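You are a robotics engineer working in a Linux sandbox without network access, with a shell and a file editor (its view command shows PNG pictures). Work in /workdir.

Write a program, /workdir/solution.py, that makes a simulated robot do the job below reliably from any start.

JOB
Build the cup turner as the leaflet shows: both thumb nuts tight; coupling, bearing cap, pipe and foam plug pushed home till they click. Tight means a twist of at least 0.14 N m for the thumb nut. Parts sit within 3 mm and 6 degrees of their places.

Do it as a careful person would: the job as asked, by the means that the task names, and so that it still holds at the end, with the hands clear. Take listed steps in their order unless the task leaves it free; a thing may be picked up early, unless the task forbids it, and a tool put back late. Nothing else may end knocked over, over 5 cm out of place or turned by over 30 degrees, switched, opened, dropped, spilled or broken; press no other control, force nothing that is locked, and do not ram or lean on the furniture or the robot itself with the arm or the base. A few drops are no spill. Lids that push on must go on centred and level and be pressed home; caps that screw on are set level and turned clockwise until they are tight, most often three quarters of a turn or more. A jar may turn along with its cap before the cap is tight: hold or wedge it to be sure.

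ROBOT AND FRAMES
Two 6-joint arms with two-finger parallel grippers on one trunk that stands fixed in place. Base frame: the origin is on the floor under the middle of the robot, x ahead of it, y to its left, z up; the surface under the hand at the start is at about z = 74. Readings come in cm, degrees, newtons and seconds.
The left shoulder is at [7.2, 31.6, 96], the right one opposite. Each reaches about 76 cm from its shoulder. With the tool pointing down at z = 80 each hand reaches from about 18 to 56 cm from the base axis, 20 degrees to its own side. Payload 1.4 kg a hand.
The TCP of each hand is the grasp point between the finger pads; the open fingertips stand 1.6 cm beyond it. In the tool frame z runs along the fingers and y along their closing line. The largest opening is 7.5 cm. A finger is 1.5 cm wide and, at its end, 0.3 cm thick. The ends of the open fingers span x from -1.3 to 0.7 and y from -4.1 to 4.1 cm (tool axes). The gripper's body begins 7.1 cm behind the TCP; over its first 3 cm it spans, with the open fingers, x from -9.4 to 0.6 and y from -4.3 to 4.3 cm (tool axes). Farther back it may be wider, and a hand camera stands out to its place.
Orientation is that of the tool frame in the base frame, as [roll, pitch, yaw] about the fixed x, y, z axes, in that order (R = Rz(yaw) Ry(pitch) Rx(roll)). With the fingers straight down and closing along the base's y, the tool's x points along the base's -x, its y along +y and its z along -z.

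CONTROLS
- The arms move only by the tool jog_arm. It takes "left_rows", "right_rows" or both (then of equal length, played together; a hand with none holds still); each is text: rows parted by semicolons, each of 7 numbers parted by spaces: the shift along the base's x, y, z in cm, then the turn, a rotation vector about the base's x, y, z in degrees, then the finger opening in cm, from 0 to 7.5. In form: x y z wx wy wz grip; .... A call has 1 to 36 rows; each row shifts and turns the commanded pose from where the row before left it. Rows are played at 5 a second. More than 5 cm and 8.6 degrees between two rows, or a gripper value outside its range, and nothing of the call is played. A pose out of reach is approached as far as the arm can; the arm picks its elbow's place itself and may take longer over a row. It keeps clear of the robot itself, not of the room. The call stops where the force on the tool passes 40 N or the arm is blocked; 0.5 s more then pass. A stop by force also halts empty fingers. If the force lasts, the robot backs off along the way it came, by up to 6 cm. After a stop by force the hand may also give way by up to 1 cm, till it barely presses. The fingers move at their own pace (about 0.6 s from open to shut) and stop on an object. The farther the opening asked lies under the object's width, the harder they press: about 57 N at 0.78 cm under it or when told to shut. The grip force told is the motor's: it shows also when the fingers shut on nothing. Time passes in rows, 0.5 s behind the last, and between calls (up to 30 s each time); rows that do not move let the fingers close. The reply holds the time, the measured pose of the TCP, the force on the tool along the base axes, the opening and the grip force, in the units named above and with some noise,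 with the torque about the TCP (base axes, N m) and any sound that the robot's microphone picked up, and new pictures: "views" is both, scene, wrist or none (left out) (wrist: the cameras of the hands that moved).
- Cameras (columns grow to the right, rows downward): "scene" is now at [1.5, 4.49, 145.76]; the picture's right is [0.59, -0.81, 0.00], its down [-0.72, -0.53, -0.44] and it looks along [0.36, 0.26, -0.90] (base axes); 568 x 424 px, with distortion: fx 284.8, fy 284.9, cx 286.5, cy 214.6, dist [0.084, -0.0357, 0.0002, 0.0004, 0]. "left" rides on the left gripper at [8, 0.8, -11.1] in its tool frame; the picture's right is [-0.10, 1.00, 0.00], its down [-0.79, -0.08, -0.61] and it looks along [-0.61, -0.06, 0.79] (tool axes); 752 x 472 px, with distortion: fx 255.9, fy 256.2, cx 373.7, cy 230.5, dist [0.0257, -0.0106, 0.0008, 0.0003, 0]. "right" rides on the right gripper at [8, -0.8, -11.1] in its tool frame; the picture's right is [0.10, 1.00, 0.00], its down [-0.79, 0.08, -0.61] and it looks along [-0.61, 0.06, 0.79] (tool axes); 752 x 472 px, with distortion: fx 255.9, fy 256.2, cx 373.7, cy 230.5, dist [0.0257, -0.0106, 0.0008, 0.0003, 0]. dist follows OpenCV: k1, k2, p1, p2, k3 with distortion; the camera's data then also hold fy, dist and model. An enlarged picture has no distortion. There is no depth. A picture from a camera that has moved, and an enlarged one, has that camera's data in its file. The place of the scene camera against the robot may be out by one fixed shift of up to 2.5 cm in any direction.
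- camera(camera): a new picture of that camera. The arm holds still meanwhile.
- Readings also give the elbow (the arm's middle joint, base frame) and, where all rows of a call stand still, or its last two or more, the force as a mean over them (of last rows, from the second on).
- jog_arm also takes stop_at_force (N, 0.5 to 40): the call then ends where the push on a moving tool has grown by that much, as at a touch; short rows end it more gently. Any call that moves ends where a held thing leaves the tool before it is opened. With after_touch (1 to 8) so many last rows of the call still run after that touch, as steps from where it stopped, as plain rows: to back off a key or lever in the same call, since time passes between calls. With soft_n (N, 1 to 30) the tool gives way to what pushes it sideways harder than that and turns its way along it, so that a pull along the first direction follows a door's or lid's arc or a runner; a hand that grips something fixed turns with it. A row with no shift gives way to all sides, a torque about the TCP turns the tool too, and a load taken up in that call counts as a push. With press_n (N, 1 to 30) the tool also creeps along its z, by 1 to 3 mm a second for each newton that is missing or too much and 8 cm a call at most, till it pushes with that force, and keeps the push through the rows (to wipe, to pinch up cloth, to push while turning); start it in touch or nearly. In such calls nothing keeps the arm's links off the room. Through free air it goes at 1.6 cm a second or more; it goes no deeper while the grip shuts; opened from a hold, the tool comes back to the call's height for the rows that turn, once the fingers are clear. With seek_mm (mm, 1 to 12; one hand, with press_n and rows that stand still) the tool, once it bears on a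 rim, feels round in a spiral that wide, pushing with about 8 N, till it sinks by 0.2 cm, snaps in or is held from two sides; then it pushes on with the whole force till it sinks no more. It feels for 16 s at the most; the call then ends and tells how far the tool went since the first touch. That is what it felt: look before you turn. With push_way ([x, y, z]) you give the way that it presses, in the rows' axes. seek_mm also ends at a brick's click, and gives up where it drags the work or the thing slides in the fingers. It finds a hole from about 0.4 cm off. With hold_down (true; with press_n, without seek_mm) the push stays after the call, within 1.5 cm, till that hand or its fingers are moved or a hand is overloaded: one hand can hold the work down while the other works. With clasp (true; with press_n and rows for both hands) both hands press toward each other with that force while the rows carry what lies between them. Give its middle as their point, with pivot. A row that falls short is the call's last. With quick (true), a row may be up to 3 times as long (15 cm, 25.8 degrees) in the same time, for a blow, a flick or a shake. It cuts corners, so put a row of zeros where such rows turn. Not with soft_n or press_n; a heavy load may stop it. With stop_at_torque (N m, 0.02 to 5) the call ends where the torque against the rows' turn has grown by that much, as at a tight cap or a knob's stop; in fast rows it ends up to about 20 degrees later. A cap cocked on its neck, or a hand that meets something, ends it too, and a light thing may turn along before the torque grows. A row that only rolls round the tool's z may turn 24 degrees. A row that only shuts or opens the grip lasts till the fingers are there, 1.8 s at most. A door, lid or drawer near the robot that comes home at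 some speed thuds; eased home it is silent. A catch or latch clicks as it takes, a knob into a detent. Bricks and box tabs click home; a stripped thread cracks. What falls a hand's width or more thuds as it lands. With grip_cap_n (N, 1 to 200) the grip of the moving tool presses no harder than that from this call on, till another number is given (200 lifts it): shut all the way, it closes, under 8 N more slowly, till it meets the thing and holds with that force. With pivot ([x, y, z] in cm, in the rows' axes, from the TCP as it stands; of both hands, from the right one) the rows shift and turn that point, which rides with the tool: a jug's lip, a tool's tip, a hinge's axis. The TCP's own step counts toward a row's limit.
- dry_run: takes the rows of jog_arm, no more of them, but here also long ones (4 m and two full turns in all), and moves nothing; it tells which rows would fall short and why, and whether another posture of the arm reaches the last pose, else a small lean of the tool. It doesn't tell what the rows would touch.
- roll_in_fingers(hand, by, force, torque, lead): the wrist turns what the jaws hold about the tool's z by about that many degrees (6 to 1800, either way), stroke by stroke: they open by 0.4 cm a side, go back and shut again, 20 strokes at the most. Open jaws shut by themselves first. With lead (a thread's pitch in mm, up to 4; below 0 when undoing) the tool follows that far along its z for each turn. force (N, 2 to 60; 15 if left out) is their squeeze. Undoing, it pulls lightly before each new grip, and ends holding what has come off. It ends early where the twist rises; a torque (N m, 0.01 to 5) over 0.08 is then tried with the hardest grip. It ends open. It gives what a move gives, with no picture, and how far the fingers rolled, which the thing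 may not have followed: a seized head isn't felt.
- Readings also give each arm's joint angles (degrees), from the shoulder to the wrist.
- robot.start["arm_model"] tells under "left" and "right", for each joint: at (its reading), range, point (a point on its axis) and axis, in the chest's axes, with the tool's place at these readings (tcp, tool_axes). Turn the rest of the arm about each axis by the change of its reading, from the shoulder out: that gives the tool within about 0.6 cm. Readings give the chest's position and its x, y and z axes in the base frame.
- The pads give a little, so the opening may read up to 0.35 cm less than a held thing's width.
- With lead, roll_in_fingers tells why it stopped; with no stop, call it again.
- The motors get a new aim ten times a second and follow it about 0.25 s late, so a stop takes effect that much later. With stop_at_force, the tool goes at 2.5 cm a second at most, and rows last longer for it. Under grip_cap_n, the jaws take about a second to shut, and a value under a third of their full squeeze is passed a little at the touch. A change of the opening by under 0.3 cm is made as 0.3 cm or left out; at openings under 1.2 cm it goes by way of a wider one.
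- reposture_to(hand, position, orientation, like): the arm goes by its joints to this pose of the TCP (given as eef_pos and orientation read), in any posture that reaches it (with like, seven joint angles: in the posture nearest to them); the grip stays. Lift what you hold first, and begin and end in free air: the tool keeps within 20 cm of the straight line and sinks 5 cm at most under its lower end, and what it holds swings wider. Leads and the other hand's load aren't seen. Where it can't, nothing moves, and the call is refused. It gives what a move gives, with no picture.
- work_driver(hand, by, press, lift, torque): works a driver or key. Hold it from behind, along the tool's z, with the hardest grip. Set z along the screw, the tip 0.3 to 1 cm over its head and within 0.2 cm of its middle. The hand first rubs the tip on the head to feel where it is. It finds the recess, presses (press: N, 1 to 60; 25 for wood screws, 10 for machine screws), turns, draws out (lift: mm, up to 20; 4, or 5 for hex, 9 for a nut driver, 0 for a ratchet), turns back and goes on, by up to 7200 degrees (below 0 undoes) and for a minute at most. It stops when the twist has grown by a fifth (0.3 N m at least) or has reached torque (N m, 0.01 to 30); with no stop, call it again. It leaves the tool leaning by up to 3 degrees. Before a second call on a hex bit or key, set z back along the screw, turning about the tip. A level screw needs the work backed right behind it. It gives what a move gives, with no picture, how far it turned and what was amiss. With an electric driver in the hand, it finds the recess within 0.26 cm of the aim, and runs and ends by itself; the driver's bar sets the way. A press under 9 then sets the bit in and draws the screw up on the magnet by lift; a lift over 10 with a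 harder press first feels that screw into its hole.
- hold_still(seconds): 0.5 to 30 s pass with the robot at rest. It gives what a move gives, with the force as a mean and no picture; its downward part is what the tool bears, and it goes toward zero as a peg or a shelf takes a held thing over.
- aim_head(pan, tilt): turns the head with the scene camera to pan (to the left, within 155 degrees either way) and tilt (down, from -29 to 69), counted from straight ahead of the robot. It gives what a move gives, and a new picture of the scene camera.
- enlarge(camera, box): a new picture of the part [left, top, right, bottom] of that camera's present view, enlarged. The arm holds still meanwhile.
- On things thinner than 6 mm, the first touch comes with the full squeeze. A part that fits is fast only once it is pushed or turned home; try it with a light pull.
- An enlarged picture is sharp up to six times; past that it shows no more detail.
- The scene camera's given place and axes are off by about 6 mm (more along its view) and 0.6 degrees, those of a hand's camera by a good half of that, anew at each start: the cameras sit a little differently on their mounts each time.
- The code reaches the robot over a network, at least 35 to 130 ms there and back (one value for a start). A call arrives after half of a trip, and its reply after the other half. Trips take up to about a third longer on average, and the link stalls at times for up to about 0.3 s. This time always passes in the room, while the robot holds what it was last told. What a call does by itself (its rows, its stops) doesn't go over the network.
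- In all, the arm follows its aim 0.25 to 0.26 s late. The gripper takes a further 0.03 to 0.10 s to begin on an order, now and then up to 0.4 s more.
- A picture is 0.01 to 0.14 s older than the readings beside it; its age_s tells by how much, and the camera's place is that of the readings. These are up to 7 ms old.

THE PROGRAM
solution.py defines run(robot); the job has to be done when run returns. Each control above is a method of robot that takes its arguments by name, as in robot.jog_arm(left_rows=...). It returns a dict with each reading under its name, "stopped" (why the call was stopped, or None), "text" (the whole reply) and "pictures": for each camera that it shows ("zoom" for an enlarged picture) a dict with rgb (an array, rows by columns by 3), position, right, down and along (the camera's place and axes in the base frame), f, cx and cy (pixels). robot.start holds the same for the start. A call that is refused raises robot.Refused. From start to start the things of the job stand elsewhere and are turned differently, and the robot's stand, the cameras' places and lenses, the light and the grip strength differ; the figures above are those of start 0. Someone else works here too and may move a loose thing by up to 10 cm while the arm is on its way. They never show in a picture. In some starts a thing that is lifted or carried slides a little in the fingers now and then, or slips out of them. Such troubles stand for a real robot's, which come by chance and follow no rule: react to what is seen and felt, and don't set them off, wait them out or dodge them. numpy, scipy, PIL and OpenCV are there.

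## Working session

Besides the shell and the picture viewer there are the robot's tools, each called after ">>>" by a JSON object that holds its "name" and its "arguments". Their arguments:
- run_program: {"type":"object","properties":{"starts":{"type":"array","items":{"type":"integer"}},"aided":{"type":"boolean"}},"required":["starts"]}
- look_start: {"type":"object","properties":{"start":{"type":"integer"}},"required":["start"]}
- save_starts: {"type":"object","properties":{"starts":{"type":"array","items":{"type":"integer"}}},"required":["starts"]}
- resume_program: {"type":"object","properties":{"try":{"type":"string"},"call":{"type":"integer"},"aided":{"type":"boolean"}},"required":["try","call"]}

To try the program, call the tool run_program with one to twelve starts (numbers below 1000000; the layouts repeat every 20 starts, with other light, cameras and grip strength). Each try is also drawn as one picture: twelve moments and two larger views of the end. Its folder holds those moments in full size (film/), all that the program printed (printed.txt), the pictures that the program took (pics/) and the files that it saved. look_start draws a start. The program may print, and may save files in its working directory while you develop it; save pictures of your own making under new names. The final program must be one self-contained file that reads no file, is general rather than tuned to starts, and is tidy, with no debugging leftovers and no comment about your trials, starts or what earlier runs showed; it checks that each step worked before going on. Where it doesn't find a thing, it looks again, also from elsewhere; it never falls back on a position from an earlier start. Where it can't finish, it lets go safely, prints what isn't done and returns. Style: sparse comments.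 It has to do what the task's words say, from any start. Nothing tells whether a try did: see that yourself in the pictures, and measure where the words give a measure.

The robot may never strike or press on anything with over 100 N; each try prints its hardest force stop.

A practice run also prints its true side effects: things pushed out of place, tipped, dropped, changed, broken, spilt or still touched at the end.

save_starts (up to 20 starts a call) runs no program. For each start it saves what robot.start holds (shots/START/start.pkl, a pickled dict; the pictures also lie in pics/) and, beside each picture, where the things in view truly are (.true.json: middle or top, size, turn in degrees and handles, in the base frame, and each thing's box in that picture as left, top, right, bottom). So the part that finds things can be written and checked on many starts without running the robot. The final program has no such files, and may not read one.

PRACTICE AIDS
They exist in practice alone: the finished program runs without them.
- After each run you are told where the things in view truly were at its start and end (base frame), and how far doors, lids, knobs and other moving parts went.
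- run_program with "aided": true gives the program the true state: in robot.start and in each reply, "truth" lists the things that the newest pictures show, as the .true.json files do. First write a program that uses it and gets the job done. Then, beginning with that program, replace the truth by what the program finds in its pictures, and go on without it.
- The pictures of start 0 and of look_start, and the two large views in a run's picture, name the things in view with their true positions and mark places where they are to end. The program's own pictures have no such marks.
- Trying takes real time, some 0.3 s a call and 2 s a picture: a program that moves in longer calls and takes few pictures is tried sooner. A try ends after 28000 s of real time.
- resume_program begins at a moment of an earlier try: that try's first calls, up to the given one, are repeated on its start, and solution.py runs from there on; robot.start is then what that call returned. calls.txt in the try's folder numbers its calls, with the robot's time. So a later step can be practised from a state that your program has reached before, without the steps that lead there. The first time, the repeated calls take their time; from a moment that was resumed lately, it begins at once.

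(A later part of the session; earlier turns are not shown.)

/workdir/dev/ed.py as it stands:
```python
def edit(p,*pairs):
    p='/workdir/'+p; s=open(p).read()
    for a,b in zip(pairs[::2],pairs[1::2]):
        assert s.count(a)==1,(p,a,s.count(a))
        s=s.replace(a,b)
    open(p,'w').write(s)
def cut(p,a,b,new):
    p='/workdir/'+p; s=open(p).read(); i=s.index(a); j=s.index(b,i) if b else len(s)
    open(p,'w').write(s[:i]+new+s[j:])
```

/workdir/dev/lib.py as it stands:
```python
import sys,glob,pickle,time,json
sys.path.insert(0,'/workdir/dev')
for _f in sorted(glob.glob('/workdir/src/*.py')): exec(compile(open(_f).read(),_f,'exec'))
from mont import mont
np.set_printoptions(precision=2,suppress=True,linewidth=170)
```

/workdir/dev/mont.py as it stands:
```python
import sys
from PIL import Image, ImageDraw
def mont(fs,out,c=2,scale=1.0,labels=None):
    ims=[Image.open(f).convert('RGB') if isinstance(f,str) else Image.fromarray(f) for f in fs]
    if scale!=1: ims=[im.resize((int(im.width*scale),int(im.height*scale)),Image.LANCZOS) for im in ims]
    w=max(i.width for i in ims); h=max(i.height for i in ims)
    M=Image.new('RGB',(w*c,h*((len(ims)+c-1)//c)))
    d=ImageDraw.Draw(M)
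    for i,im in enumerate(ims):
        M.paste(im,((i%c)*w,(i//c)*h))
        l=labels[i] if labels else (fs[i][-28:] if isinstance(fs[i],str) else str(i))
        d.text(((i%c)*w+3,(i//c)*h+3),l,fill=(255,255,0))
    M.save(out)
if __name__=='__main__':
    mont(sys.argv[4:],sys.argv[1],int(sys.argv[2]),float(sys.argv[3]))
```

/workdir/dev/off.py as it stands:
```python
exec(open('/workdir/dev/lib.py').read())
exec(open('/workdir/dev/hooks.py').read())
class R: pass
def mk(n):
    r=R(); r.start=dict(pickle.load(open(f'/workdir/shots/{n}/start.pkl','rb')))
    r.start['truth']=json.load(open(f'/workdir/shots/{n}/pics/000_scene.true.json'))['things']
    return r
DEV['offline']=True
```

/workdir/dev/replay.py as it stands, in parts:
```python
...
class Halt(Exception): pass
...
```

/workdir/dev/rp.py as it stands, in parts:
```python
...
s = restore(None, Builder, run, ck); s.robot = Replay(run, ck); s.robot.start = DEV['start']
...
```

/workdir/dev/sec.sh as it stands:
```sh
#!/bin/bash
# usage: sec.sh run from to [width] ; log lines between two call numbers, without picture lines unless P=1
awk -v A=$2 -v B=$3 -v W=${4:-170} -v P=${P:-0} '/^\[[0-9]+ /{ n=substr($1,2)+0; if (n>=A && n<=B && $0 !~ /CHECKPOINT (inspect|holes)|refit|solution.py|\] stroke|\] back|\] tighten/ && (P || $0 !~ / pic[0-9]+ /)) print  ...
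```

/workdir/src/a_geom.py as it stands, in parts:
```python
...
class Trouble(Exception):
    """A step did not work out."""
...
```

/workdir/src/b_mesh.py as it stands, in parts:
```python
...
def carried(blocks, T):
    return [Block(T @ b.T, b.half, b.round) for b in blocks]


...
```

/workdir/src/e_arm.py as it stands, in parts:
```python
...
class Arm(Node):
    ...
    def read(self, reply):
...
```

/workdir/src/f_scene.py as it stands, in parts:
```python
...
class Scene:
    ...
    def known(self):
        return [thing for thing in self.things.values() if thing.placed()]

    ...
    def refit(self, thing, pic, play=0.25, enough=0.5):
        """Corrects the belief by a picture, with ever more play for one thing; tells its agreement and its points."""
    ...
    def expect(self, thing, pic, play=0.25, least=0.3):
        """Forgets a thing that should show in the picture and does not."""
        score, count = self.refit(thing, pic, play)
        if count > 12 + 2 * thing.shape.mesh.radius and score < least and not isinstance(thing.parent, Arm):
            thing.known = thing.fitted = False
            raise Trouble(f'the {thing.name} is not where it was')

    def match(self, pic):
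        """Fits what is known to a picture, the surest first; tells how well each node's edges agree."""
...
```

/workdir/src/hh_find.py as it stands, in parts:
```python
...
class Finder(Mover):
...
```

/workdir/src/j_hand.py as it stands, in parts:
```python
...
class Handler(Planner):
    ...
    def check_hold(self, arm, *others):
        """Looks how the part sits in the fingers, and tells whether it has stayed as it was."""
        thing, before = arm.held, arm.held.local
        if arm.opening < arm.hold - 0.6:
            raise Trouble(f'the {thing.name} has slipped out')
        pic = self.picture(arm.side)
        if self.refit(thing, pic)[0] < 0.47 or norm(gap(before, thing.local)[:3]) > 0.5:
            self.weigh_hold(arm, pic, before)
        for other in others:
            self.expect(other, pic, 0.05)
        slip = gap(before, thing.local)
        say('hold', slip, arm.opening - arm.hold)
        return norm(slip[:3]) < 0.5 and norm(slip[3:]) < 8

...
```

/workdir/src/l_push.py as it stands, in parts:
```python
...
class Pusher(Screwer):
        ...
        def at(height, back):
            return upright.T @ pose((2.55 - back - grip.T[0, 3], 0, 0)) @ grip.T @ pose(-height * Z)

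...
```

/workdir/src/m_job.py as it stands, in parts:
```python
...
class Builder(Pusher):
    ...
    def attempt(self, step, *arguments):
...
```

```bash
cd /workdir; cat src/h_move.py; dev/sec.sh 071_start154 468 520 200 | head -40
```

```text
# ---------------------------------------------------------------- moving

def tremor(moving, still):
    """A fading tremor that frees the joints of their friction."""
    sizes = np.r_[np.full(moving - 1, 1.8), np.linspace(2, 0.8, still), 0]
    return np.outer(sizes * (-1) ** np.arange(len(sizes)), FRICTION * (1, 1, -1, 1, -1, 1))


class Mover(Scene):
    def other(self, arm):
        return self.right if arm is self.left else self.left

    def jog(self, plans, midway=None, **options):
        """Plays the joint aims of one or both arms, with a new opening from midway on; tells why it stopped, if so."""
        rows = {arm: [] for arm in plans}
        for k, aims in enumerate(zip(*plans.values())):
            count = max(arm.strides(arm.aim, aim, 3 if 'quick' in options else 1) for arm, aim in zip(plans, aims))
            for arm, aim in zip(plans, aims):
                if midway is not None and k == len(plans[arm]) // 2:
                    arm.order = midway
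                    rows[arm] += arm.rows(arm.aim, arm.aim, 1)
                rows[arm] += arm.rows(arm.aim, aim, count)
                arm.aim = aim
        for k in range(0, max(map(len, rows.values())), 36):
            texts = {arm.side + '_rows': ';'.join(rows[arm][k:k + 36]) for arm in plans}
            stopped = self.call('jog_arm', views='none', **texts, **options)['stopped']
            if stopped:
                for arm in plans:
                    arm.aim = arm.q
                return stopped

    def follow(self, arm, path, midway=None):
        """Moves through free air."""
        if np.isnan(path).any():
            raise Trouble('a pose is out of reach')
        if self.jog({arm: arm.aims(path)}, midway):
            raise Trouble(f'the {arm.side} arm was stopped')
        arm.aim = arm.q + np.clip(arm.aim - arm.q, -1.3 * FRICTION, 1.3 * FRICTION)
        if norm(gap(arm.forward(arm.q), arm.forward(path[-1]))[:3]) > 4:
            raise Trouble(f'the {arm.side} arm fell short')

    def slide(self, arm, T, pace=1.0):
        self.follow(arm, arm.line(T, pace))

    def shake(self, arm, path, rows=9, **options):
        if np.isnan(path).any():
            raise Trouble('a pose is out of reach')
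        if self.jog({arm: np.concatenate([path, [path[-1]] * rows]) + tremor(len(path), rows)}, **options):
            raise Trouble(f'the {arm.side} arm was stopped')

    def settle(self, arm, T, within=0.1, tip=None):
        """Brings the tool, or its point tip, within that distance of its place in free air."""
        for gain in (0.75, 0.5, 0.4, 0.3):
            miss = gap(arm.T, T)
            lever = 0 * Z if tip is None else tip - arm.T[:3, 3]
            if norm(miss[:3] + np.cross(miss[3:], lever) * RAD) < within and norm(miss[3:]) < 7 * within:
                return
            if norm(miss[:3]) > 0.5 and arm.force @ unit(miss[:3]) < -11 or norm(miss[:3]) > 1 and gain < 0.5:
                raise Trouble(f'the {arm.side} hand meets something')
            self.shake(arm, arm.readings_for(T[None]))
            arm.aim = arm.aim + gain * (arm.q - arm.aim)

    def fingers(self, arm, opening, **options):
        arm.order = float(np.clip(opening, 0, WIDEST))
        self.jog({arm: [arm.aim]}, **options)

    def clutter(self, without=()):
        """The things on the table, and the space around the work that has not been looked at."""
        (low, high), every = self.span(), (-150, 150)
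        blocks = [block(every, (high, 150), (0, 150)), block((10, 150), (-150, low), (70, 82)),
                  block((72 if self.things['leaflet'].known else 50, 150), every, (70, 101))]
        for kit, frame in [(board.kit[0], board.T @ board.kit[1]) for board in self.boards() if board.kit]:
            blocks += carried([b for name in kit for b in RAILS.get(name, [])], frame)
        things = [thing for thing in self.known() if thing not in without]
        return blocks + [b for thing in things for b in carried(thing.shape.blocks, thing.T)]

    def room(self, arm, without=(), extra=()):
        """What an arm has to keep clear of."""
        blocks = self.clutter((arm.held, *without)) + carried([block((-30, 60), (-150, 150), (-10, 0))], self.table.T)
        if not all(self.things[name].known for name in HOLDERS):
            blocks.append(block((10, 150), (-150, 150), (70, 88)))
        if self.other(arm) not in without:
            blocks += self.other(arm).blocks()
        return Solids(blocks + list(extra))

    def clearance(self, arm, room, q, hand):
        true = arm.true(q)
        return min(room.clearance(moved(arm.forward(true), hand)), room.clearance(arm.link_balls(true)),
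                   TRUNK.clearance(moved(arm.forward(q), hand)) + 0.7)

    def load(self, arm, opening):
        hand = arm.hand_balls(opening)
        return np.concatenate([hand, moved(arm.held.local, arm.held.shape.balls)]) if arm.held else hand

    def route(self, arm, goal, opening):
        """Joint readings that lead to the goal with room to spare, also for the fingers to take that opening midway."""
        room, random = self.room(arm), self.belief.random
        hands = [self.load(arm, width) for width in np.linspace(arm.opening, opening, 4)]
        ends = [(arm.forward(q)[:3, 3], self.clearance(arm, room, q, hands[k])) for k, q in ((0, arm.q), (-1, goal))]

        def steps(points, pace):
            legs = []
                n = max(norm((b - a)[:3]) / 4.2, norm((b - a)[3:]) / 7.5) / pace
                legs.append(np.linspace(a, b, int(n) + 2)[1:])
            return np.concatenate(legs)

        def free(points, spare, flare):
            path = steps(points, 0.5)
            for k in random.permutation(len(path)):
                at, past = arm.forward(path[k])[:3, 3], k - len(path) / 2
                need = min([spare] + [c - 0.25 + flare * norm(at - p) for p, c in ends])
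                hand = hands[0] if past < -5 or arm.held else hands[-1] if past > 2 else np.concatenate(hands)
                if self.clearance(arm, room, path[k], hand) < need:
                    return False
            return True

        routes = [[arm.q, goal]]
        for k in range(260):
            lifts = np.array([[0, -1, -0.3, 0.6, 0, 0]]) * random.uniform(2, 14 + k / 8, (2, 1))
            vias = np.array([arm.q, goal]) + lifts + random.normal(size=(2, 6)) * k / 14
            vias = np.clip(vias, np.maximum(LOW + 2, (-180, -90, 26, -90, 0, -180)), HIGH - 2)
            routes.append([arm.q, *[vias, vias[:1], vias[1:], [vias.mean(0)]][k % 4], goal])
        routes.sort(key=lambda points: len(steps(points, 0.5)))
        for count, spare, flare in ((100, 2.6, 0.3), (None, 2.2, 0.15), (None, 1.0, 0.15)):
            for points in routes[:count]:
                if free(points, spare, flare):
                    say('   route', arm.side, spare, [r is points for r in routes].index(True), [c for _, c in ends])
                    return steps(points, 0.75 if arm.held else 1.0)
        raise Trouble(f'the {arm.side} arm finds no way')

    def travel(self, arm, T, opening=None):
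        goal = arm.readings_for(T) if T.shape == (4, 4) else T
        if np.isnan(goal).any():
            raise Trouble('a pose is out of reach')
        path = self.route(arm, goal, arm.opening if opening is None else opening)
        self.follow(arm, np.concatenate([path, [goal]]), opening)

    def park(self, arm):
        if np.abs(arm.q - PARKED).max() > 4 and not arm.held:
            self.travel(arm, PARKED)
[468 1113s] GAVE UP the base is not where it was
[468 1113s] route left 2.60 0 (3.00 3.00)
[470 1117s] hold [-0.02 -0. 0.05 0.01 -0.18 -0.02] 0.00
[472 1126s] jog_arm stopped in row 18 (left hand): the force on the tool passed its limit at 42 N (the readings are from after the stop)
[476 1132s] route left 2.20 9 (-8.97 1.99)
```

```bash
cd /workdir; cat > /tmp/e1.py <<'E'
exec(open('/workdir/dev/ed.py').read())
edit('src/f_scene.py',
'''        """Forgets a thing that should show in the picture and does not."""
        score, count = self.refit(thing, pic, play)
        if count > 12 + 2 * thing.shape.mesh.radius and score < least and not isinstance(thing.parent, Arm):
            thing.known = thing.fitted = False
            raise Trouble(f'the {thing.name} is not where it was')
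''',
'''        """Forgets a thing that should show in the picture and does not; the base also shows by its fitted parts."""
        score, count = self.refit(thing, pic, play)
        if count > 12 + 2 * thing.shape.mesh.radius and score < least and not isinstance(thing.parent, Arm):
            found = self.match(pic) if thing.name == 'base' else {}
            parts = [found[part] for part in self.known() if part.fitted and part in found]
            if sum(points * (fit - 0.4) for fit, points in parts) < 0.15 * count:
                thing.known = thing.fitted = False
                raise Trouble(f'the {thing.name} is not where it was')
''')
edit('src/h_move.py',
'''        """The things on the table, and the space around the work that has not been looked at."""''',
'''        """The things on the table, a lost base as last seen, and the space around that has not been looked at."""''',
'''        things = [thing for thing in self.known() if thing not in without]
        return blocks + [b for thing in things for b in carried(thing.shape.blocks, thing.T)]''',
'''        things = [thing for thing in self.things.values() if thing.known or thing.name == 'base' and thing.parent]
        return blocks + [b for thing in things if thing not in without for b in carried(thing.shape.blocks, thing.T)]''')
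edit('src/j_hand.py',
'''            self.expect(other, pic, 0.05)''',
'''            self.expect(other, pic, 0.05, 0.3 - 0.05 * self.whim)''')
E
python /tmp/e1.py; P=1 dev/sec.sh 071_start151 166 260 200 | grep -v route | head -90
```

```text
[166 380s] try 6 [-0.04 0.16 -0. ] 0.55
[167 383s] fed 0.27 [1.3 1.8 4. ] [-0.12 0.57 0.27]
[170 390s] try 7 [-0.05 -0.42 -0. ] 0.68
[171 393s] fed -0.05 [-1.5 -2.1 1.6] [ 0.03 -0.19 -0.05]
[175 397s] pic35 right x1.0 3.4s base:0.68/141(0.13) leaflet:0.83/101(0.24) B2:0.27/83(0.27) PU:0.54/41(0.12) foam:0.73/26(0.21) tray:0.65/190(0.13) R:0.52/144
[175 397s] drip tray sits [ 0.02 -0.02 0.03 0.2 -0.11 0.01]
[175 397s] CHECKPOINT motor
[175 397s] ways motor target (13 0) ((1.60 left False))
[179 413s] pic36 left x1.0 1.0s base:0.72/139(0.34) leaflet:0.33/29(0.39) B1:0.78/160(0.24) B2:0.54/17(0.36) PU:0.61/138(0.33) MU:0.65/137(0.31) motor:0.47/70(0.23) tray:0.73/18(0.35) bar:0.83/60(0.
[181 418s] pic37 left x3.0 0.4s base:0.69/47(0.30) B1:0.71/169(0.19) motor:0.55/233(0.17) L:0.52/208
[185 425s] gripped motor 2.36 2.29 [-0.04 0.01 0.07 -0.03 0.01 -0.08]
[186 427s] lifted [0.7 0.2 0. ] [-0.17 -0.13 0.81 -0.18 0.55 -0.21]
[187 428s] ways motor target (1 0) ((0.98 left False))
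[188 430s] jog_arm stopped in row 4 (left hand): the held thing left the tool
[188 430s] TROUBLE the left arm was stopped
[190 431s] again False (base PU MU)
[190 431s] pic38 scene x5.1 0.8s leaflet:0.38/62(0.07) B1:0.55/16(0.05) B2:0.62/80(0.06) foam:0.39/60(0.07) base:0.70/333(0.73) PU:0.64/150(0.71) MU:0.70/157(0.50) tray:0.69/211(0.90)
[191 436s] outlook 0 left (motor)
[192 436s] pic39 left x1.0 1.4s base:0.48/40(0.42) leaflet:0.69/51(0.57) B1:0.75/118(0.44) MU:0.71/36(0.42) cap:0.61/38(0.40) bar:0.72/44(0.37) n1:0.66/18(0.26) n2:0.60/26(0.60) L:0.48/156
[193 436s] motor holder [33.79 42.51] ((-40.25 0.42) (-62.88 0.37))
[194 436s] motor [36.5 32.5] ((-26.86 0.51) (-27.68 0.50) (-32.57 0.49))
[195 436s] motor [15. 35.5] ((-29.27 0.40) (-43.38 0.37) (-43.71 0.38))
[196 436s] motor [33.25 43. ] ((-38.23 0.42) (-39.67 0.42) (-42.33 0.44))
[197 436s] motor [34.75 50. ] ((13.90 0.67) (7.61 0.64) (5.80 0.63))
[200 451s] outlook 1 scene (motor)
[201 451s] pic40 scene x1.0 0.4s base:0.71/66(0.04) leaflet:0.57/94(0.06) B1:0.84/37(0.01) B2:0.72/55(0.07) PU:0.43/30(0.04) MU:0.54/33(0.04) pipe:0.63/37(0.21) foam:0.48/23(0.08) coup:0.55/12(0.10)
[202 451s] motor holder [33.8 42.5] ((-15.82 0.45) (-23.46 0.44))
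[203 451s] motor [37. 30.75] ((10.73 0.75) (-4.80 0.55) (-5.02 0.54))
[204 451s] motor [33. 41.25] ((-13.99 0.46) (-16.62 0.44) (-17.32 0.43))
[205 451s] motor [33.5 47.75] ((-13.46 0.47) (-13.66 0.46) (-15.19 0.45))
[206 451s] motor [35.75 55.75] ((-11.26 0.49) (-12.60 0.47) (-12.94 0.47))
[207 459s] outlook 2 left (motor)
[208 459s] again False (leaflet)
[208 459s] pic41 left x1.0 1.2s base:0.65/154(0.35) B1:0.73/117(0.12) MU:0.65/112(0.23) cap:0.68/51(0.15) bar:0.54/57(0.14) n1:0.61/30(0.21) n2:0.52/25(0.11) L:0.57/157 leaflet:0.56/79(0.38) PU:0.60
[209 459s] motor holder [33.8 42.51] ((-27.84 0.49) (-49.32 0.37))
[210 459s] motor [47.75 30.5 ] ((-10.53 0.54) (-17.24 0.46) (-29.88 0.47))
[211 459s] motor [34.25 31.75] ((-26.85 0.45) (-34.65 0.46) (-38.06 0.46))
[212 459s] motor [36. 55.75] ((1.94 0.61) (-13.30 0.49) (-29.63 0.43))
[213 459s] motor [33.25 49. ] ((-36.90 0.46) (-37.70 0.42) (-38.33 0.41))
[215 475s] outlook 3 right (motor)
[216 475s] pic42 right x1.0 1.4s base:0.40/18(0.51) leaflet:0.68/308(0.51) B1:0.53/18(0.35) B2:0.46/135(0.61) PU:0.57/45(0.50) MU:0.62/77(0.44) pipe:0.73/84(0.64) foam:0.19/17(0.52) coup:0.30/35(0.5
[217 475s] motor [40.75 51.5 ] ((-22.66 0.47) (-23.71 0.47))
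[218 475s] motor [ 18.25 -12.25] ((-34.18 0.39) (-45.54 0.38) (-52.97 0.38))
[219 475s] motor [ 19. -26.] ((2.95 0.62) (1.47 0.61) (-6.87 0.55))
[220 475s] motor [ 58. -13.] ((-10.15 0.54) (-18.73 0.47) (-29.71 0.45))
[223 499s] outlook 4 left (motor)
[224 499s] again False (foam)
[224 499s] pic43 left x1.0 1.0s base:0.70/123(0.59) leaflet:0.63/157(0.68) B1:0.75/91(0.36) B2:0.52/71(0.88) PU:0.48/61(0.56) MU:0.58/78(0.45) pipe:0.63/25(0.84) foam:0.52/23(0.19) tray:0.60/63(0.65
[225 499s] motor [38.75 30.75] ((-11.57 0.53) (-24.39 0.46) (-26.43 0.49))
[226 499s] motor [34.5 30. ] ((-12.55 0.52) (-23.79 0.48) (-25.33 0.48))
[227 499s] motor [33. 42.] ((-14.29 0.49) (-24.78 0.46) (-32.04 0.42))
[228 499s] motor [57.75 30.75] ((45.75 0.92) (-0.66 0.60) (-2.51 0.59))
[230 508s] pic44 left x1.0 1.4s base:0.45/94(0.47) leaflet:0.72/72(0.61) B1:0.74/155(0.10) B2:0.49/41(0.74) PU:0.59/64(0.46) MU:0.62/152(0.35) foam:0.44/45(0.73) bush:0.42/8(0.76) n1:0.53/41(0.27) L
[231 508s] inspect motor [ 0.37 -0.64 -0.67] ()
[233 514s] pic45 left x1.0 1.3s base:0.26/100(0.21) leaflet:0.69/136(0.20) B1:0.61/11(0.11) B2:0.32/23(0.36) PU:0.67/103(0.20) MU:0.64/215(0.13) pipe:0.43/52(0.31) tray:0.57/39(0.26) L:0.61/156
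[234 514s] inspect motor [ 0.7 -0.25 -0.67] ()
[235 520s] outlook 5 left (motor)
[236 520s] pic46 left x1.0 0.7s B1:0.60/171(0.45) B2:0.36/24(0.57) foam:0.29/12(0.52) cap:0.52/49(0.44) bar:0.67/53(0.41) n1:0.58/22(0.41) n2:0.59/33(0.48) L:0.54/157
[237 520s] motor holder [33.74 42.54] ()
[238 520s] motor [35.5 50.25] ((-14.91 0.48) (-31.22 0.43) (-32.11 0.44))
[239 520s] motor [75. 43.5] ((-15.64 0.51) (-20.89 0.50) (-21.21 0.49))
[240 520s] motor [ 15.75 -25. ] ((-16.51 0.44) (-19.18 0.44) (-19.37 0.43))
[241 520s] motor [76.5 72.75] ((10.73 0.64) (8.96 0.63) (3.37 0.61))
[243 536s] outlook 6 right (motor)
[244 536s] pic47 right x1.0 0.3s leaflet:0.69/154(0.42) B2:0.55/126(0.42) pipe:0.62/69(0.34) foam:0.62/12(0.31) bush:0.49/24(0.36) R:0.53/158
[245 536s] motor [ 39. -10.] ((-14.88 0.48) (-17.32 0.47) (-18.75 0.45))
[246 536s] motor [ 14. -18.5] ((-10.44 0.51) (-13.18 0.49) (-20.59 0.45))
[247 536s] motor [69.75 -2.5 ] ((-13.04 0.47) (-15.46 0.46) (-30.69 0.47))
[248 536s] motor [ 20.25 -38.25] ((-36.40 0.43) (-36.53 0.43) (-36.73 0.45))
[250 555s] outlook 7 left (motor)
[251 555s] pic48 left x1.0 0.6s base:0.52/115(0.32) leaflet:0.61/123(0.36) B1:0.61/135(0.14) PU:0.58/78(0.31) MU:0.58/91(0.23) tray:0.51/39(0.37) cap:0.63/52(0.20) bar:0.71/67(0.15) n1:0.55/23(0.24)
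[252 555s] motor holder [33.74 42.53] ((-39.94 0.38) (-59.39 0.36))
[253 555s] motor [38. 31.] ((2.87 0.62) (0.56 0.60) (-0.05 0.60))
[254 555s] motor [36.5 47.75] ((-51.91 0.39) (-54.28 0.37) (-56.54 0.37))
[255 555s] motor [ 54.5 -16.25] ((-24.80 0.45) (-29.35 0.43) (-30.23 0.44))
[256 555s] motor [35.25 41.5 ] ((-33.88 0.41) (-35.08 0.41) (-36.24 0.39))
[258 569s] outlook 8 left (motor)
[259 569s] pic49 left x1.0 0.4s base:0.69/185(0.32) leaflet:0.45/84(0.43) B1:0.77/99(0.21) B2:0.49/73(0.69) PU:0.56/81(0.30) MU:0.52/47(0.16) pipe:0.61/52(0.69) foam:0.61/57(0.53) tray:0.54/129(0.42
[260 569s] motor holder [33.75 42.52] ((-30.71 0.42) (-34.91 0.39))
```

```bash
cd /workdir; ls runs/071_start151/pics | grep png | awk -F_ '$1>=186 && $1<=262' | tr '\n' ' '; python dev/mont.py /tmp/m1.jpg 2 0.9 runs/071_start151/v038.jpg runs/071_start151/v039.jpg runs/071_start151/v041.jpg runs/071_start151/v043.jpg runs/071_start151/v048.jpg runs/071_start151/v049.jpg
```

```text
190_right.png 191_zoom.png 194_left.png 208_right.png 213_left.png 215_zoom.png 224_zoom.png 227_left.png 228_zoom.png 229_zoom.png 230_zoom.png 231_zoom.png 232_zoom.png 235_scene.png 236_scene.png 237_zoom.png 238_zoom.png 239_zoom.png 240_zoom.png 241_zoom.png 243_left.png 244_zoom.png 245_zoom.png 246_zoom.png 247_zoom.png 248_zoom.png 252_right.png 253_zoom.png 254_zoom.png 255_zoom.png 256_zoom.png 260_left.png 261_zoom.png 262_zoom.png 
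```

View /tmp/m1.jpg

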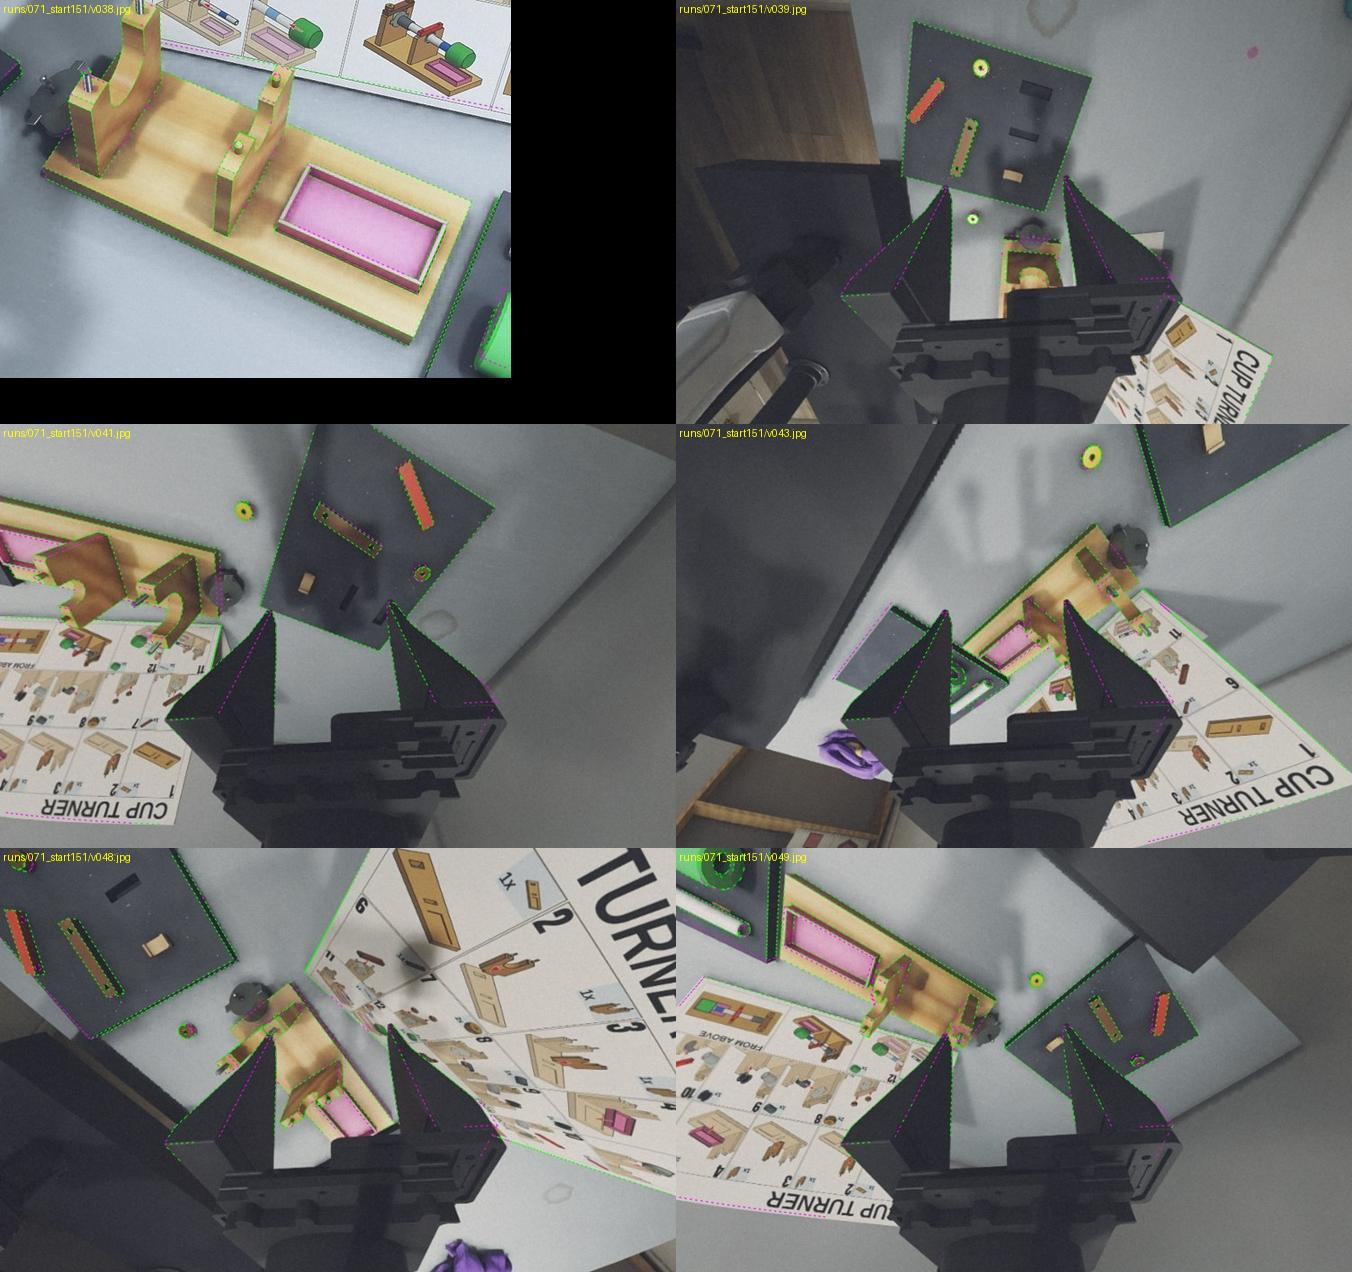

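```bash
cd /workdir; cat dev/rp.py; ls runs/071_start151/*.pkl | tr '\n' ' '; grep -n "class Shape" -A62 src/c_parts.py; grep -n "motor'" src/c_parts.py
```

```text
# python dev/rp.py RUN CK "code" : offline replay from a checkpoint
exec(open('/workdir/dev/replay.py').read())
run, ck = sys.argv[1], int(sys.argv[2])
s = restore(None, Builder, run, ck); s.robot = Replay(run, ck); s.robot.start = DEV['start']
DEV.update(save=False, MAXT=99); MAXT = 99; MAXS = 9999
exec(sys.argv[3])
runs/071_start151/ck_120.pkl runs/071_start151/ck_123.pkl runs/071_start151/ck_175.pkl runs/071_start151/ck_231.pkl runs/071_start151/ck_234.pkl runs/071_start151/ck_25.pkl runs/071_start151/ck_347.pkl runs/071_start151/ck_350.pkl runs/071_start151/ck_452.pkl runs/071_start151/ck_455.pkl runs/071_start151/ck_564.pkl runs/071_start151/ck_567.pkl runs/071_start151/ck_59.pkl runs/071_start151/ck_675.pkl runs/071_start151/ck_678.pkl runs/071_start151/ck_88.pkl runs/071_start151/log.pkl runs/071_start151/spy01.pkl runs/071_start151/spy02.pkl runs/071_start151/spy03.pkl runs/071_start151/spy04.pkl runs/071_start151/spy05.pkl runs/071_start151/spy06.pkl runs/071_start151/spy07.pkl runs/071_start151/spy08.pkl runs/071_start151/spy09.pkl runs/071_start151/spy10.pkl runs/071_start151/spy11.pkl runs/071_start151/start.pkl runs/071_start151/views.pkl 23:class Shape:
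24-    """twins: turns that change nothing. rests: the ways it can lie. top: the height at which others may lie on it."""
25-
26-    def __init__(self, mesh, blocks, rests, holds=(), twins=(SAME,), colour='grey', painted=None, top=0):
27-        self.mesh, self.blocks, self.rests, self.colour, self.top = mesh, blocks, rests, colour, top
28-        self.grips, self.twins = list(holds), np.array(twins)
29-        self.balls = balls(mesh.surface(max(1.0, mesh.radius / 4)), 0.0)
30-        self.painted = mesh.corners if painted is None else painted
31-        self.blob = np.sqrt(np.prod(np.sort(np.ptp(self.painted, axis=0))[1:])) / 2
32-        self.level = apply(rests[0], self.painted.mean(0))[2] + 1.5 * (not top)
33-        self.sunk = apply(rests[0], mesh.corners)[:, 2].min() < -1
34-        self.stands = [T for T in rests if abs(apply(T, mesh.corners)[:, 2].min()) < 0.2]
35-        self.lies = self.distinct([yaw @ T for T in rests for yaw in about(2, np.arange(0, 360, 10))], 8)
36-        flips = [pose(mesh.middle) @ turn(180 * axis) @ pose(-mesh.middle) for axis in (X, Y, Z)]
37-        self.flips = np.array(self.distinct([SAME] + flips, 8)).reshape(-1, 4, 4)[1:]
38-
39-    def apart(self, A, B):
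40-        """The least angle between the poses A and B, of which there may be many."""
41-        traces = np.einsum('...ij,kij->...k', np.asarray(B)[..., :3, :3], (A @ self.twins)[:, :3, :3])
42-        return np.arccos(min((traces.max() - 1) / 2, 1)) / RAD
43-
44-    def slant(self, T):
45-        """How far a pose leans from the nearest way to lie."""
46-        return angle((T @ self.twins)[:, None, 2, :3], np.array(self.rests)[:, 2, :3]).min()
47-
48-    def distinct(self, poses, degrees):
49-        kept = poses[:1]
50-        for T in poses[1:]:
51-            level = [U for U in kept if abs(U[2, 3] - T[2, 3]) < 0.3]
52-            if not level or self.apart(T, level) > degrees:
53-                kept.append(T)
54-        return kept
55-
56-    @functools.cached_property
57-    def leans(self):
58-        """Ways to lie aslant, as on the edge of a board."""
59-        slants = [turn(a * axis) for axis in (X, Y) for a in (-18, 18, -40, 40)[:2 + 2 * (self.mesh.radius < 2)]]
60-        poses = [yaw @ slant @ T for T in self.rests[:3] for slant in slants for yaw in about(2, np.arange(0, 360, 15))]
61-        return [pose((0, 0, -apply(pose(R=T[:3, :3]), self.mesh.corners)[:, 2].min()), T[:3, :3])
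62-                for T in self.distinct([pose(R=T[:3, :3]) for T in poses], 12)]
63-
64-
65-def upright(thickness, top, radius, mouth, stud, stud_top):
66-    half = [(2.3, -1.5), (2.5, -1.3), (2.5, 0), (5, 0), (5, top - 0.4), (4.6, top), (radius + mouth, top),
67-            (radius, top - mouth)]
68-    arc = [(radius * np.cos(a), 7.5 - radius * np.sin(a)) for a in np.linspace(0, np.pi, 13)]
69-    xs, pin = (-thickness / 2, thickness / 2), [(0, top - 0.3), (0.3, top - 0.3), (0.3, stud_top - 0.08),
70-                                                (0.22, stud_top), (0, stud_top)]
71-    mesh = Mesh(prism(half + arc + [(-y, z) for y, z in half[::-1]], *xs, LEVEL),
72-                *[lathe(pin, pose((0, y, 0)), 16) for y in (-stud, stud)])
73-    blocks = [block(xs, (-2.5, 2.5), (-1.5, 0)), block(xs, (-5, 5), (0, 7.5 - radius))]
74-    for s in (-1, 1):
75-        blocks += [block(xs, (s * radius, s * 5), (0, top)), rod(0.3, top, stud_top, pose((0, s * stud, 0)))]
76-    prong = (radius + 5) / 2
77-    holds = grips((0, prong - 0.3, 6.5), X, thickness) + grips((0, prong, 7.5), X, thickness, cost=0.5)
78-    holds += grips((0, 0, 4.6), X, thickness, cost=-0.5) + grips((0, prong, 8.2), Y, 5 - radius, (0.7, 1.15), 3)
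79-    return Shape(mesh, blocks, [SAME, rest(X, thickness / 2), rest(Y, 5)], holds, HALF_TURN, 'wood')
80-
81-
82-def beam(width, length, height, holes, twins, colour):
83-    size = [(-v / 2, v / 2) for v in (width, length, height)]
84-    rings = [(np.array([0, y, s * height / 2]), s * Z, 0.355) for y in (-holes, holes) for s in (1, -1)]
85-    holds = grips((0, 0, 0), X, width, (1.1, 1.4)) + grips((0, 0, 0), Z, height, (1.1, 1.4), 1)
179:KITS = [{'pipe upright': (-1, 6, 1.8), 'motor upright': (-8, 6, 1.8), 'motor': (6.33, 6, 5)},
182:RAILS = {'motor': [block((5.5, 7.2), (4.1, 7.9), (1.8, 3))], 'foam plug': [block((-9, -4.4), (-0.6, 3.6), (1.8, 2.25))],
194:        'motor': make_motor(), 'pipe': make_pipe(), 'foam plug': make_foam(), 'coupling': make_coupling(),
```

```bash
cd /workdir; grep -n "def make_motor" -A22 src/c_parts.py; cat dev/replay.py; grep -n "def spy" -A12 dev/hooks.py; grep -n -i "motor" runs/071_start151/printed.txt | tail -3 | cut -c1-300
```

```text
101:def make_motor():
102-    body = [(0, -1.2), (2.7, -1.2), (2.7, -1.03), (2.46, -1.03), (2.46, 1.16), (0, 1.16)]
103-    shaft = [(0, 1), (0.35, 1), (0.35, 2.7), (0.25, 2.8), (0, 2.8)]
104-    ears = [((0.99, 1.16), ys, (-0.58, 0.58)) for ys in ((2.42, 3.3), (-3.3, -2.42))]
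105-    mesh = Mesh(lathe(body, LEVEL), lathe(shaft, LEVEL, 20), *[box(*ear) for ear in ears])
106-    blocks = [rod(2.46, -1.2, 1.16, LEVEL), rod(2.7, -1.2, -1.03, LEVEL), rod(0.35, 1, 2.8, LEVEL)]
107-    holds = grips((-0.02, 0, 1.5), X, 2.36, (0.6, 0.9)) + grips((-0.2, 0, 0), Z, 5.4, (0.8,), 3)
108-    rests = [pose((0, 0, 3.2)), rest(X, 1.2)]
109-    rests += [pose((0, 0, 2.55), rot(6 * Y) @ rot(roll * X)) for roll in (0, -45, 45)]
110-    return Shape(mesh, blocks + [block(*ear) for ear in ears], rests, holds, about(0, [0, 180]))
111-
112-
113-def make_nut():
114-    profile = [(0, -0.65), (0.75, -0.65), (0.75, -0.2), (1.12, -0.2), (1.12, 0.59), (1.06, 0.65), (0, 0.65)]
115-    mesh = Mesh(lathe(profile), rings=[(0.65 * Z, Z, 0.34), (-0.65 * Z, -Z, 0.43)])
116-    holds = grips((0, 0, 0.22), Y, 2.2, (0.85, 1.1, 1.28)) + grips((0, 0, 0), Z, 1.3, (1.0,), 2)[:2]
117-    return Shape(mesh, [rod(1.1, -0.2, 0.65), rod(0.75, -0.65, 0)], [rest(Z, 0.65), rest(-Z, 0.65), rest(X, 1.1)],
118-                 holds, about(2, np.arange(0, 360, 15)), 'gold')
119-
120-
121-def make_coupling():
122-    profile = [(0, -0.6), (0.37, -0.6), (0.37, -1.65), (0.52, -1.8), (1.25, -1.8), (1.35, -1.7), (1.35, 1.8),
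123-               (1.25, 1.8), (1.1, 1.65), (1.1, 0), (0, 0)]
# offline replay of a run's calls: R = Replay(run, first_call)
exec(open('/workdir/dev/off.py').read())
class Replay:
    def __init__(self, run, skip=0, start=None):
        d = glob.glob(f'/workdir/runs/{run}*')[0]
        self.log = pickle.load(open(d + '/log.pkl', 'rb'))
        fs = [f for f in sorted(glob.glob(d + '/pics/*.json'), key=lambda f: int(f.split('/')[-1].split('_')[0])) if 'true' not in f]
        idx = [i for i, (n, k, r) in enumerate(self.log) if n in ('camera', 'enlarge', 'aim_head')]
        self.files = dict(zip(idx, fs[-len(idx):])); self.i = skip
        self.start = start or [r for n, k, r in self.log[:skip] if 't' in r][-1]
    def __getattr__(self, name):
        def f(**k):
            n, kk, r = self.log[self.i]
            if n != name: raise SystemExit(f'diverged at {self.i}: {n} vs {name}')
            r = dict(r)
            if self.i in self.files:
                fn = self.files[self.i]; d = json.load(open(fn)); d['rgb'] = np.array(Image.open(fn[:-5] + '.png').convert('RGB'))
                r['pictures'] = {fn.split('_')[-1][:-5]: d}
            self.i += 1
            return r
        return f
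Replay.Refused = KeyError
def replayed(run, cls=None):
    d = glob.glob(f'/workdir/runs/{run}*')[0]
    r = Replay(run, 0, pickle.load(open(d + '/start.pkl', 'rb')))
    DEV.update(save=False, calls=0, n=0, start=r.start)
    return (cls or Builder)(r)
def checkpoint(*a): pass
class Halt(Exception): pass
def until(s, n, f):
    """Runs f till picture n is to be registered; returns that picture."""
    reg = Scene.register
    def hook(self, pic, *a, **k):
        if DEV['n'] + 1 == n: raise Halt(pic)
        return reg(self, pic, *a, **k)
    Scene.register = hook
    try: f()
    except Halt as h: return h.args[0]
    finally: Scene.register = reg
def draw(s, pic):
    others = s.items()
    tr = [t for t in (Track(pic, i, others) for i in others if isinstance(i.node, (Thing, Arm)) and i.mesh is not getattr(i.node, 'body', 0)) if t.count]
    for t in tr: t.scan(3)
    return overlay(pic, tr)
141:def spy(kind, s, thing, pic, aim):
142-    if DEV.get('offline'): return
143-    DEV['spied'] = DEV.get('spied', 0) + 1
144-    checkpoint(s, kind)
145-    pickle.dump(dict(ck=DEV['calls'], thing=thing.name, aim=aim, cam=[k for k, v in s.cameras.items() if v is pic.node][0], rgb=cv2.imencode('.png', pic.rgb)[1], f=pic.f, centre=pic.centre, dist=pic.dist), open(f"spy{DEV['spied']:02d}.pkl", 'wb'))
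146-
147-TN = {'base': 'turner base', 'motor': 'geared motor', 'first nut': 'thumb nut', 'second nut': 'thumb nut', 'coupling': 'shaft coupling', 'bush': 'bearing bush', 'pipe': 'banded pipe', 'foam plug': 'green foam plug', 'first board': 'board', 'second board': 'board'}
148-def report(s, tr, th):
149-    if not th.known: return f'{nm(th)}:MISSING'
150-    if th.name == 'leaflet': return ''
151-    c = apply(th.T, th.shape.mesh.middle); ts = [t for t in tr if t['name'].endswith(TN.get(th.name, th.name))]
152-    if not ts: return f'{nm(th)}:notruth'
153-    t = min(ts, key=lambda t: norm(c[:2] - t['centre'][:2])); ref = s.things['base']; tb = [x for x in tr if x['name'] == 'turner base'][0]
1:GAVE UP the motor is not found
2:t=1501 done: 3 troubles: ['188:the left arm was stopped', '309:the motor is not found', '424:the motor is not found', '536:the motor is not found', '648:the motor is not found', '759:the motor is not found']
```

```bash
cd /workdir; export OMP_NUM_THREADS=1 OPENBLAS_NUM_THREADS=1; cat dev/off.py | head -20; cat > /tmp/t1.py <<'E'
import copy, time
states = []
old = Finder.anchors
def hook(self, thing, pic, near=None):
    r = old(self, thing, pic, near)
    robot, self.robot = self.robot, None
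    states.append(pickle.dumps((self, pic, near)))
    self.robot = robot
    if len(states) >= 17: raise Halt()
    return r
Finder.anchors = hook
try:
    s.attempt(s.fit, s.things['motor'])
except Halt: pass
pickle.dump(states, open('/tmp/states151.pkl','wb'))
print(len(states), sum(map(len, states))/1e6)
E
time python dev/rp.py 071_start151 175 "exec(open('/tmp/t1.py').read())" 2>&1 | tail -3 | cut -c1-300
```

```text
exec(open('/workdir/dev/lib.py').read())
exec(open('/workdir/dev/hooks.py').read())
class R: pass
def mk(n):
    r=R(); r.start=dict(pickle.load(open(f'/workdir/shots/{n}/start.pkl','rb')))
    r.start['truth']=json.load(open(f'/workdir/shots/{n}/pics/000_scene.true.json'))['things']
    return r
DEV['offline']=True
                 ~~~~~~~~~~~~^^^^^^^^^^^^^^^^^^^
  File "<string>", line 7, in hook
AttributeError: Can't get local object 'restore.<locals>.R'
real	0m7.239s
user	0m6.960s
sys	0m0.169s
```

```bash
cd /workdir; export OMP_NUM_THREADS=1 OPENBLAS_NUM_THREADS=1; grep -n "def checkpoint" -A32 dev/hooks.py | cut -c1-220; grep -n "class Picture" -A48 src/d_vision.py
```

```text
96:def checkpoint(s, label):
97-    D = dict(start=DEV['start'], P=s.belief.P, mount=s.head.parent.local, calls=DEV['calls'], n=DEV['n'], scene=simple(s),
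98-             nodes=[(key(s, n), key(s, n.parent) if isinstance(n, Thing) else None, simple(n)) for n in s.belief.nodes],
99-             held=[key(s, a.held) for a in s.arms], done=getattr(s, 'done', []), kits={k: (KITS.index(t.kit[0]), t.kit[1]) for k, t in s.things.items() if t.kit}, offsets={k: t.item.offset for k, t in s.things.items()
100-    if not os.path.exists('start.pkl'): pickle.dump(dict(D['start']), open('start.pkl', 'wb'))
101-    del D['start']
102-    pickle.dump(D, open(f'ck_{DEV["calls"]}.pkl', 'wb')); say('CHECKPOINT', label)
103-def begin(robot, cls):
104-    if 'RESUME' not in globals():
105-        DEV['start'] = robot.start
106-        return cls(robot)
107-    return restore(robot, cls, *RESUME)
108-def restore(robot, cls, run, call):
109-    D = pickle.load(open(f'/workdir/runs/{run}/ck_{call}.pkl', 'rb')); D['start'] = pickle.load(open(f'/workdir/runs/{run}/start.pkl', 'rb'))
110-    class R: start = D['start']; Refused = KeyError
111-    s = cls(R); s.robot = robot; DEV.update(start=D['start'], calls=D['calls'], n=D['n'])
112-    s.belief.P, s.head.parent.local, s.belief.nodes = D['P'], D['mount'], []
113-    vars(s).update(D['scene'])
114-    for k, p, v in D['nodes']:
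115-        n = unkey(s, k); vars(n).update(v); s.belief.nodes.append(n)
116-        if p: n.parent = unkey(s, p)
117-    for k, o in D.get('offsets', {}).items(): s.things[k].item = Item(s.things[k].shape.mesh, s.things[k], o)
118-    s.done = list(D.get('done', []))
119-    for k, (i, flip) in D.get('kits', {}).items(): s.things[k].kit = KITS[i], flip
120-    for a, k in zip(s.arms, D['held']):
121-        a.held = unkey(s, k); q = a.q
122-        if robot is not None: a.read(robot.start); say('resumed', a.q - q)
123-    if robot is None: s.robot = R
124-    else: robot.start.update({k: v for k, v in D['start'].items() if k.endswith('eef_pos')})
125-    return s
126-
127-def run(robot):
128-    try:
34:class Picture:
35-    def __init__(self, data, node):
36-        self.node, self.rgb = node, np.ascontiguousarray(data['rgb'])
37-        self.size = np.array(self.rgb.shape[1::-1])
38-        self.f = np.array([data['f'], data.get('fy', data['f'])])
39-        self.centre = np.array([data['cx'], data['cy']]) - 0.5
40-        self.dist = np.asarray(data.get('dist', np.zeros(5)))
41-        self.tone = cv2.GaussianBlur(np.sqrt(self.rgb.astype(np.float32) + 12) * 20, (0, 0), 0.7)
42-        rough = cv2.Laplacian(self.tone, cv2.CV_32F)
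43-        self.grain = max(0.35, 0.69 * float(np.median(norm(rough[::3, ::3], axis=2))))
44-
45-    @functools.cached_property
46-    def light(self):
47-        return np.log(np.maximum(cv2.GaussianBlur(self.rgb.astype(np.float32), (0, 0), 0.8) - self.node.black, 0) + 25)
48-
49-    def balance(self):
50-        """Takes the camera's black level and colour cast from this wide picture."""
51-        self.node.black = 0.8 * np.percentile(self.rgb[::3, ::3], 1, axis=(0, 1)).astype(np.float32)
52-        light = self.light[::3, ::3].reshape(-1, 3)
53-        light = light[light.mean(1) > np.percentile(light.mean(1), 60)]
54-        self.node.cast = np.median(light - light.mean(1, keepdims=True), 0)
55-
56-    def pixels(self, local):
57-        """Pixels of points given in the camera's frame."""
58-        u = local[..., :2] / np.maximum(local[..., 2:], 0.1)
59-        if self.dist.any():
60-            k1, k2, p1, p2 = self.dist[:4]
61-            x, y = u[..., :1], u[..., 1:]
62-            r2 = np.minimum(x * x + y * y, 3)
63-            u = u * (1 + k1 * r2 + k2 * r2 * r2) + np.concatenate(
64-                [2 * p1 * x * y + p2 * (r2 + 2 * x * x), p1 * (r2 + 2 * y * y) + 2 * p2 * x * y], -1)
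65-        return u * self.f + self.centre
66-
67-    def project(self, points):
68-        return self.pixels(apply(inv(self.node.T), points))
69-
70-    def on_level(self, pixel, z):
71-        u = (np.asarray(pixel) - self.centre) / self.f
72-        for _ in range(4):
73-            u = u + (pixel - self.pixels(np.r_[u, 1])) / self.f
74-        ray, eye = self.node.T[:3, :3] @ np.r_[u, 1], self.node.T[:3, 3]
75-        return eye + ray * (z - eye[2]) / ray[2]
76-
77-    def inside(self, pixels, border=0):
78-        return ((pixels >= border) & (pixels <= self.size - 1 - border)).all(-1)
79-
80-    def edge_maps(self, shrink):
81-        """The picture's edges, sorted into eight directions and a little widened."""
82-        tone = cv2.resize(self.tone, None, fx=1 / shrink, fy=1 / shrink, interpolation=cv2.INTER_AREA)
```

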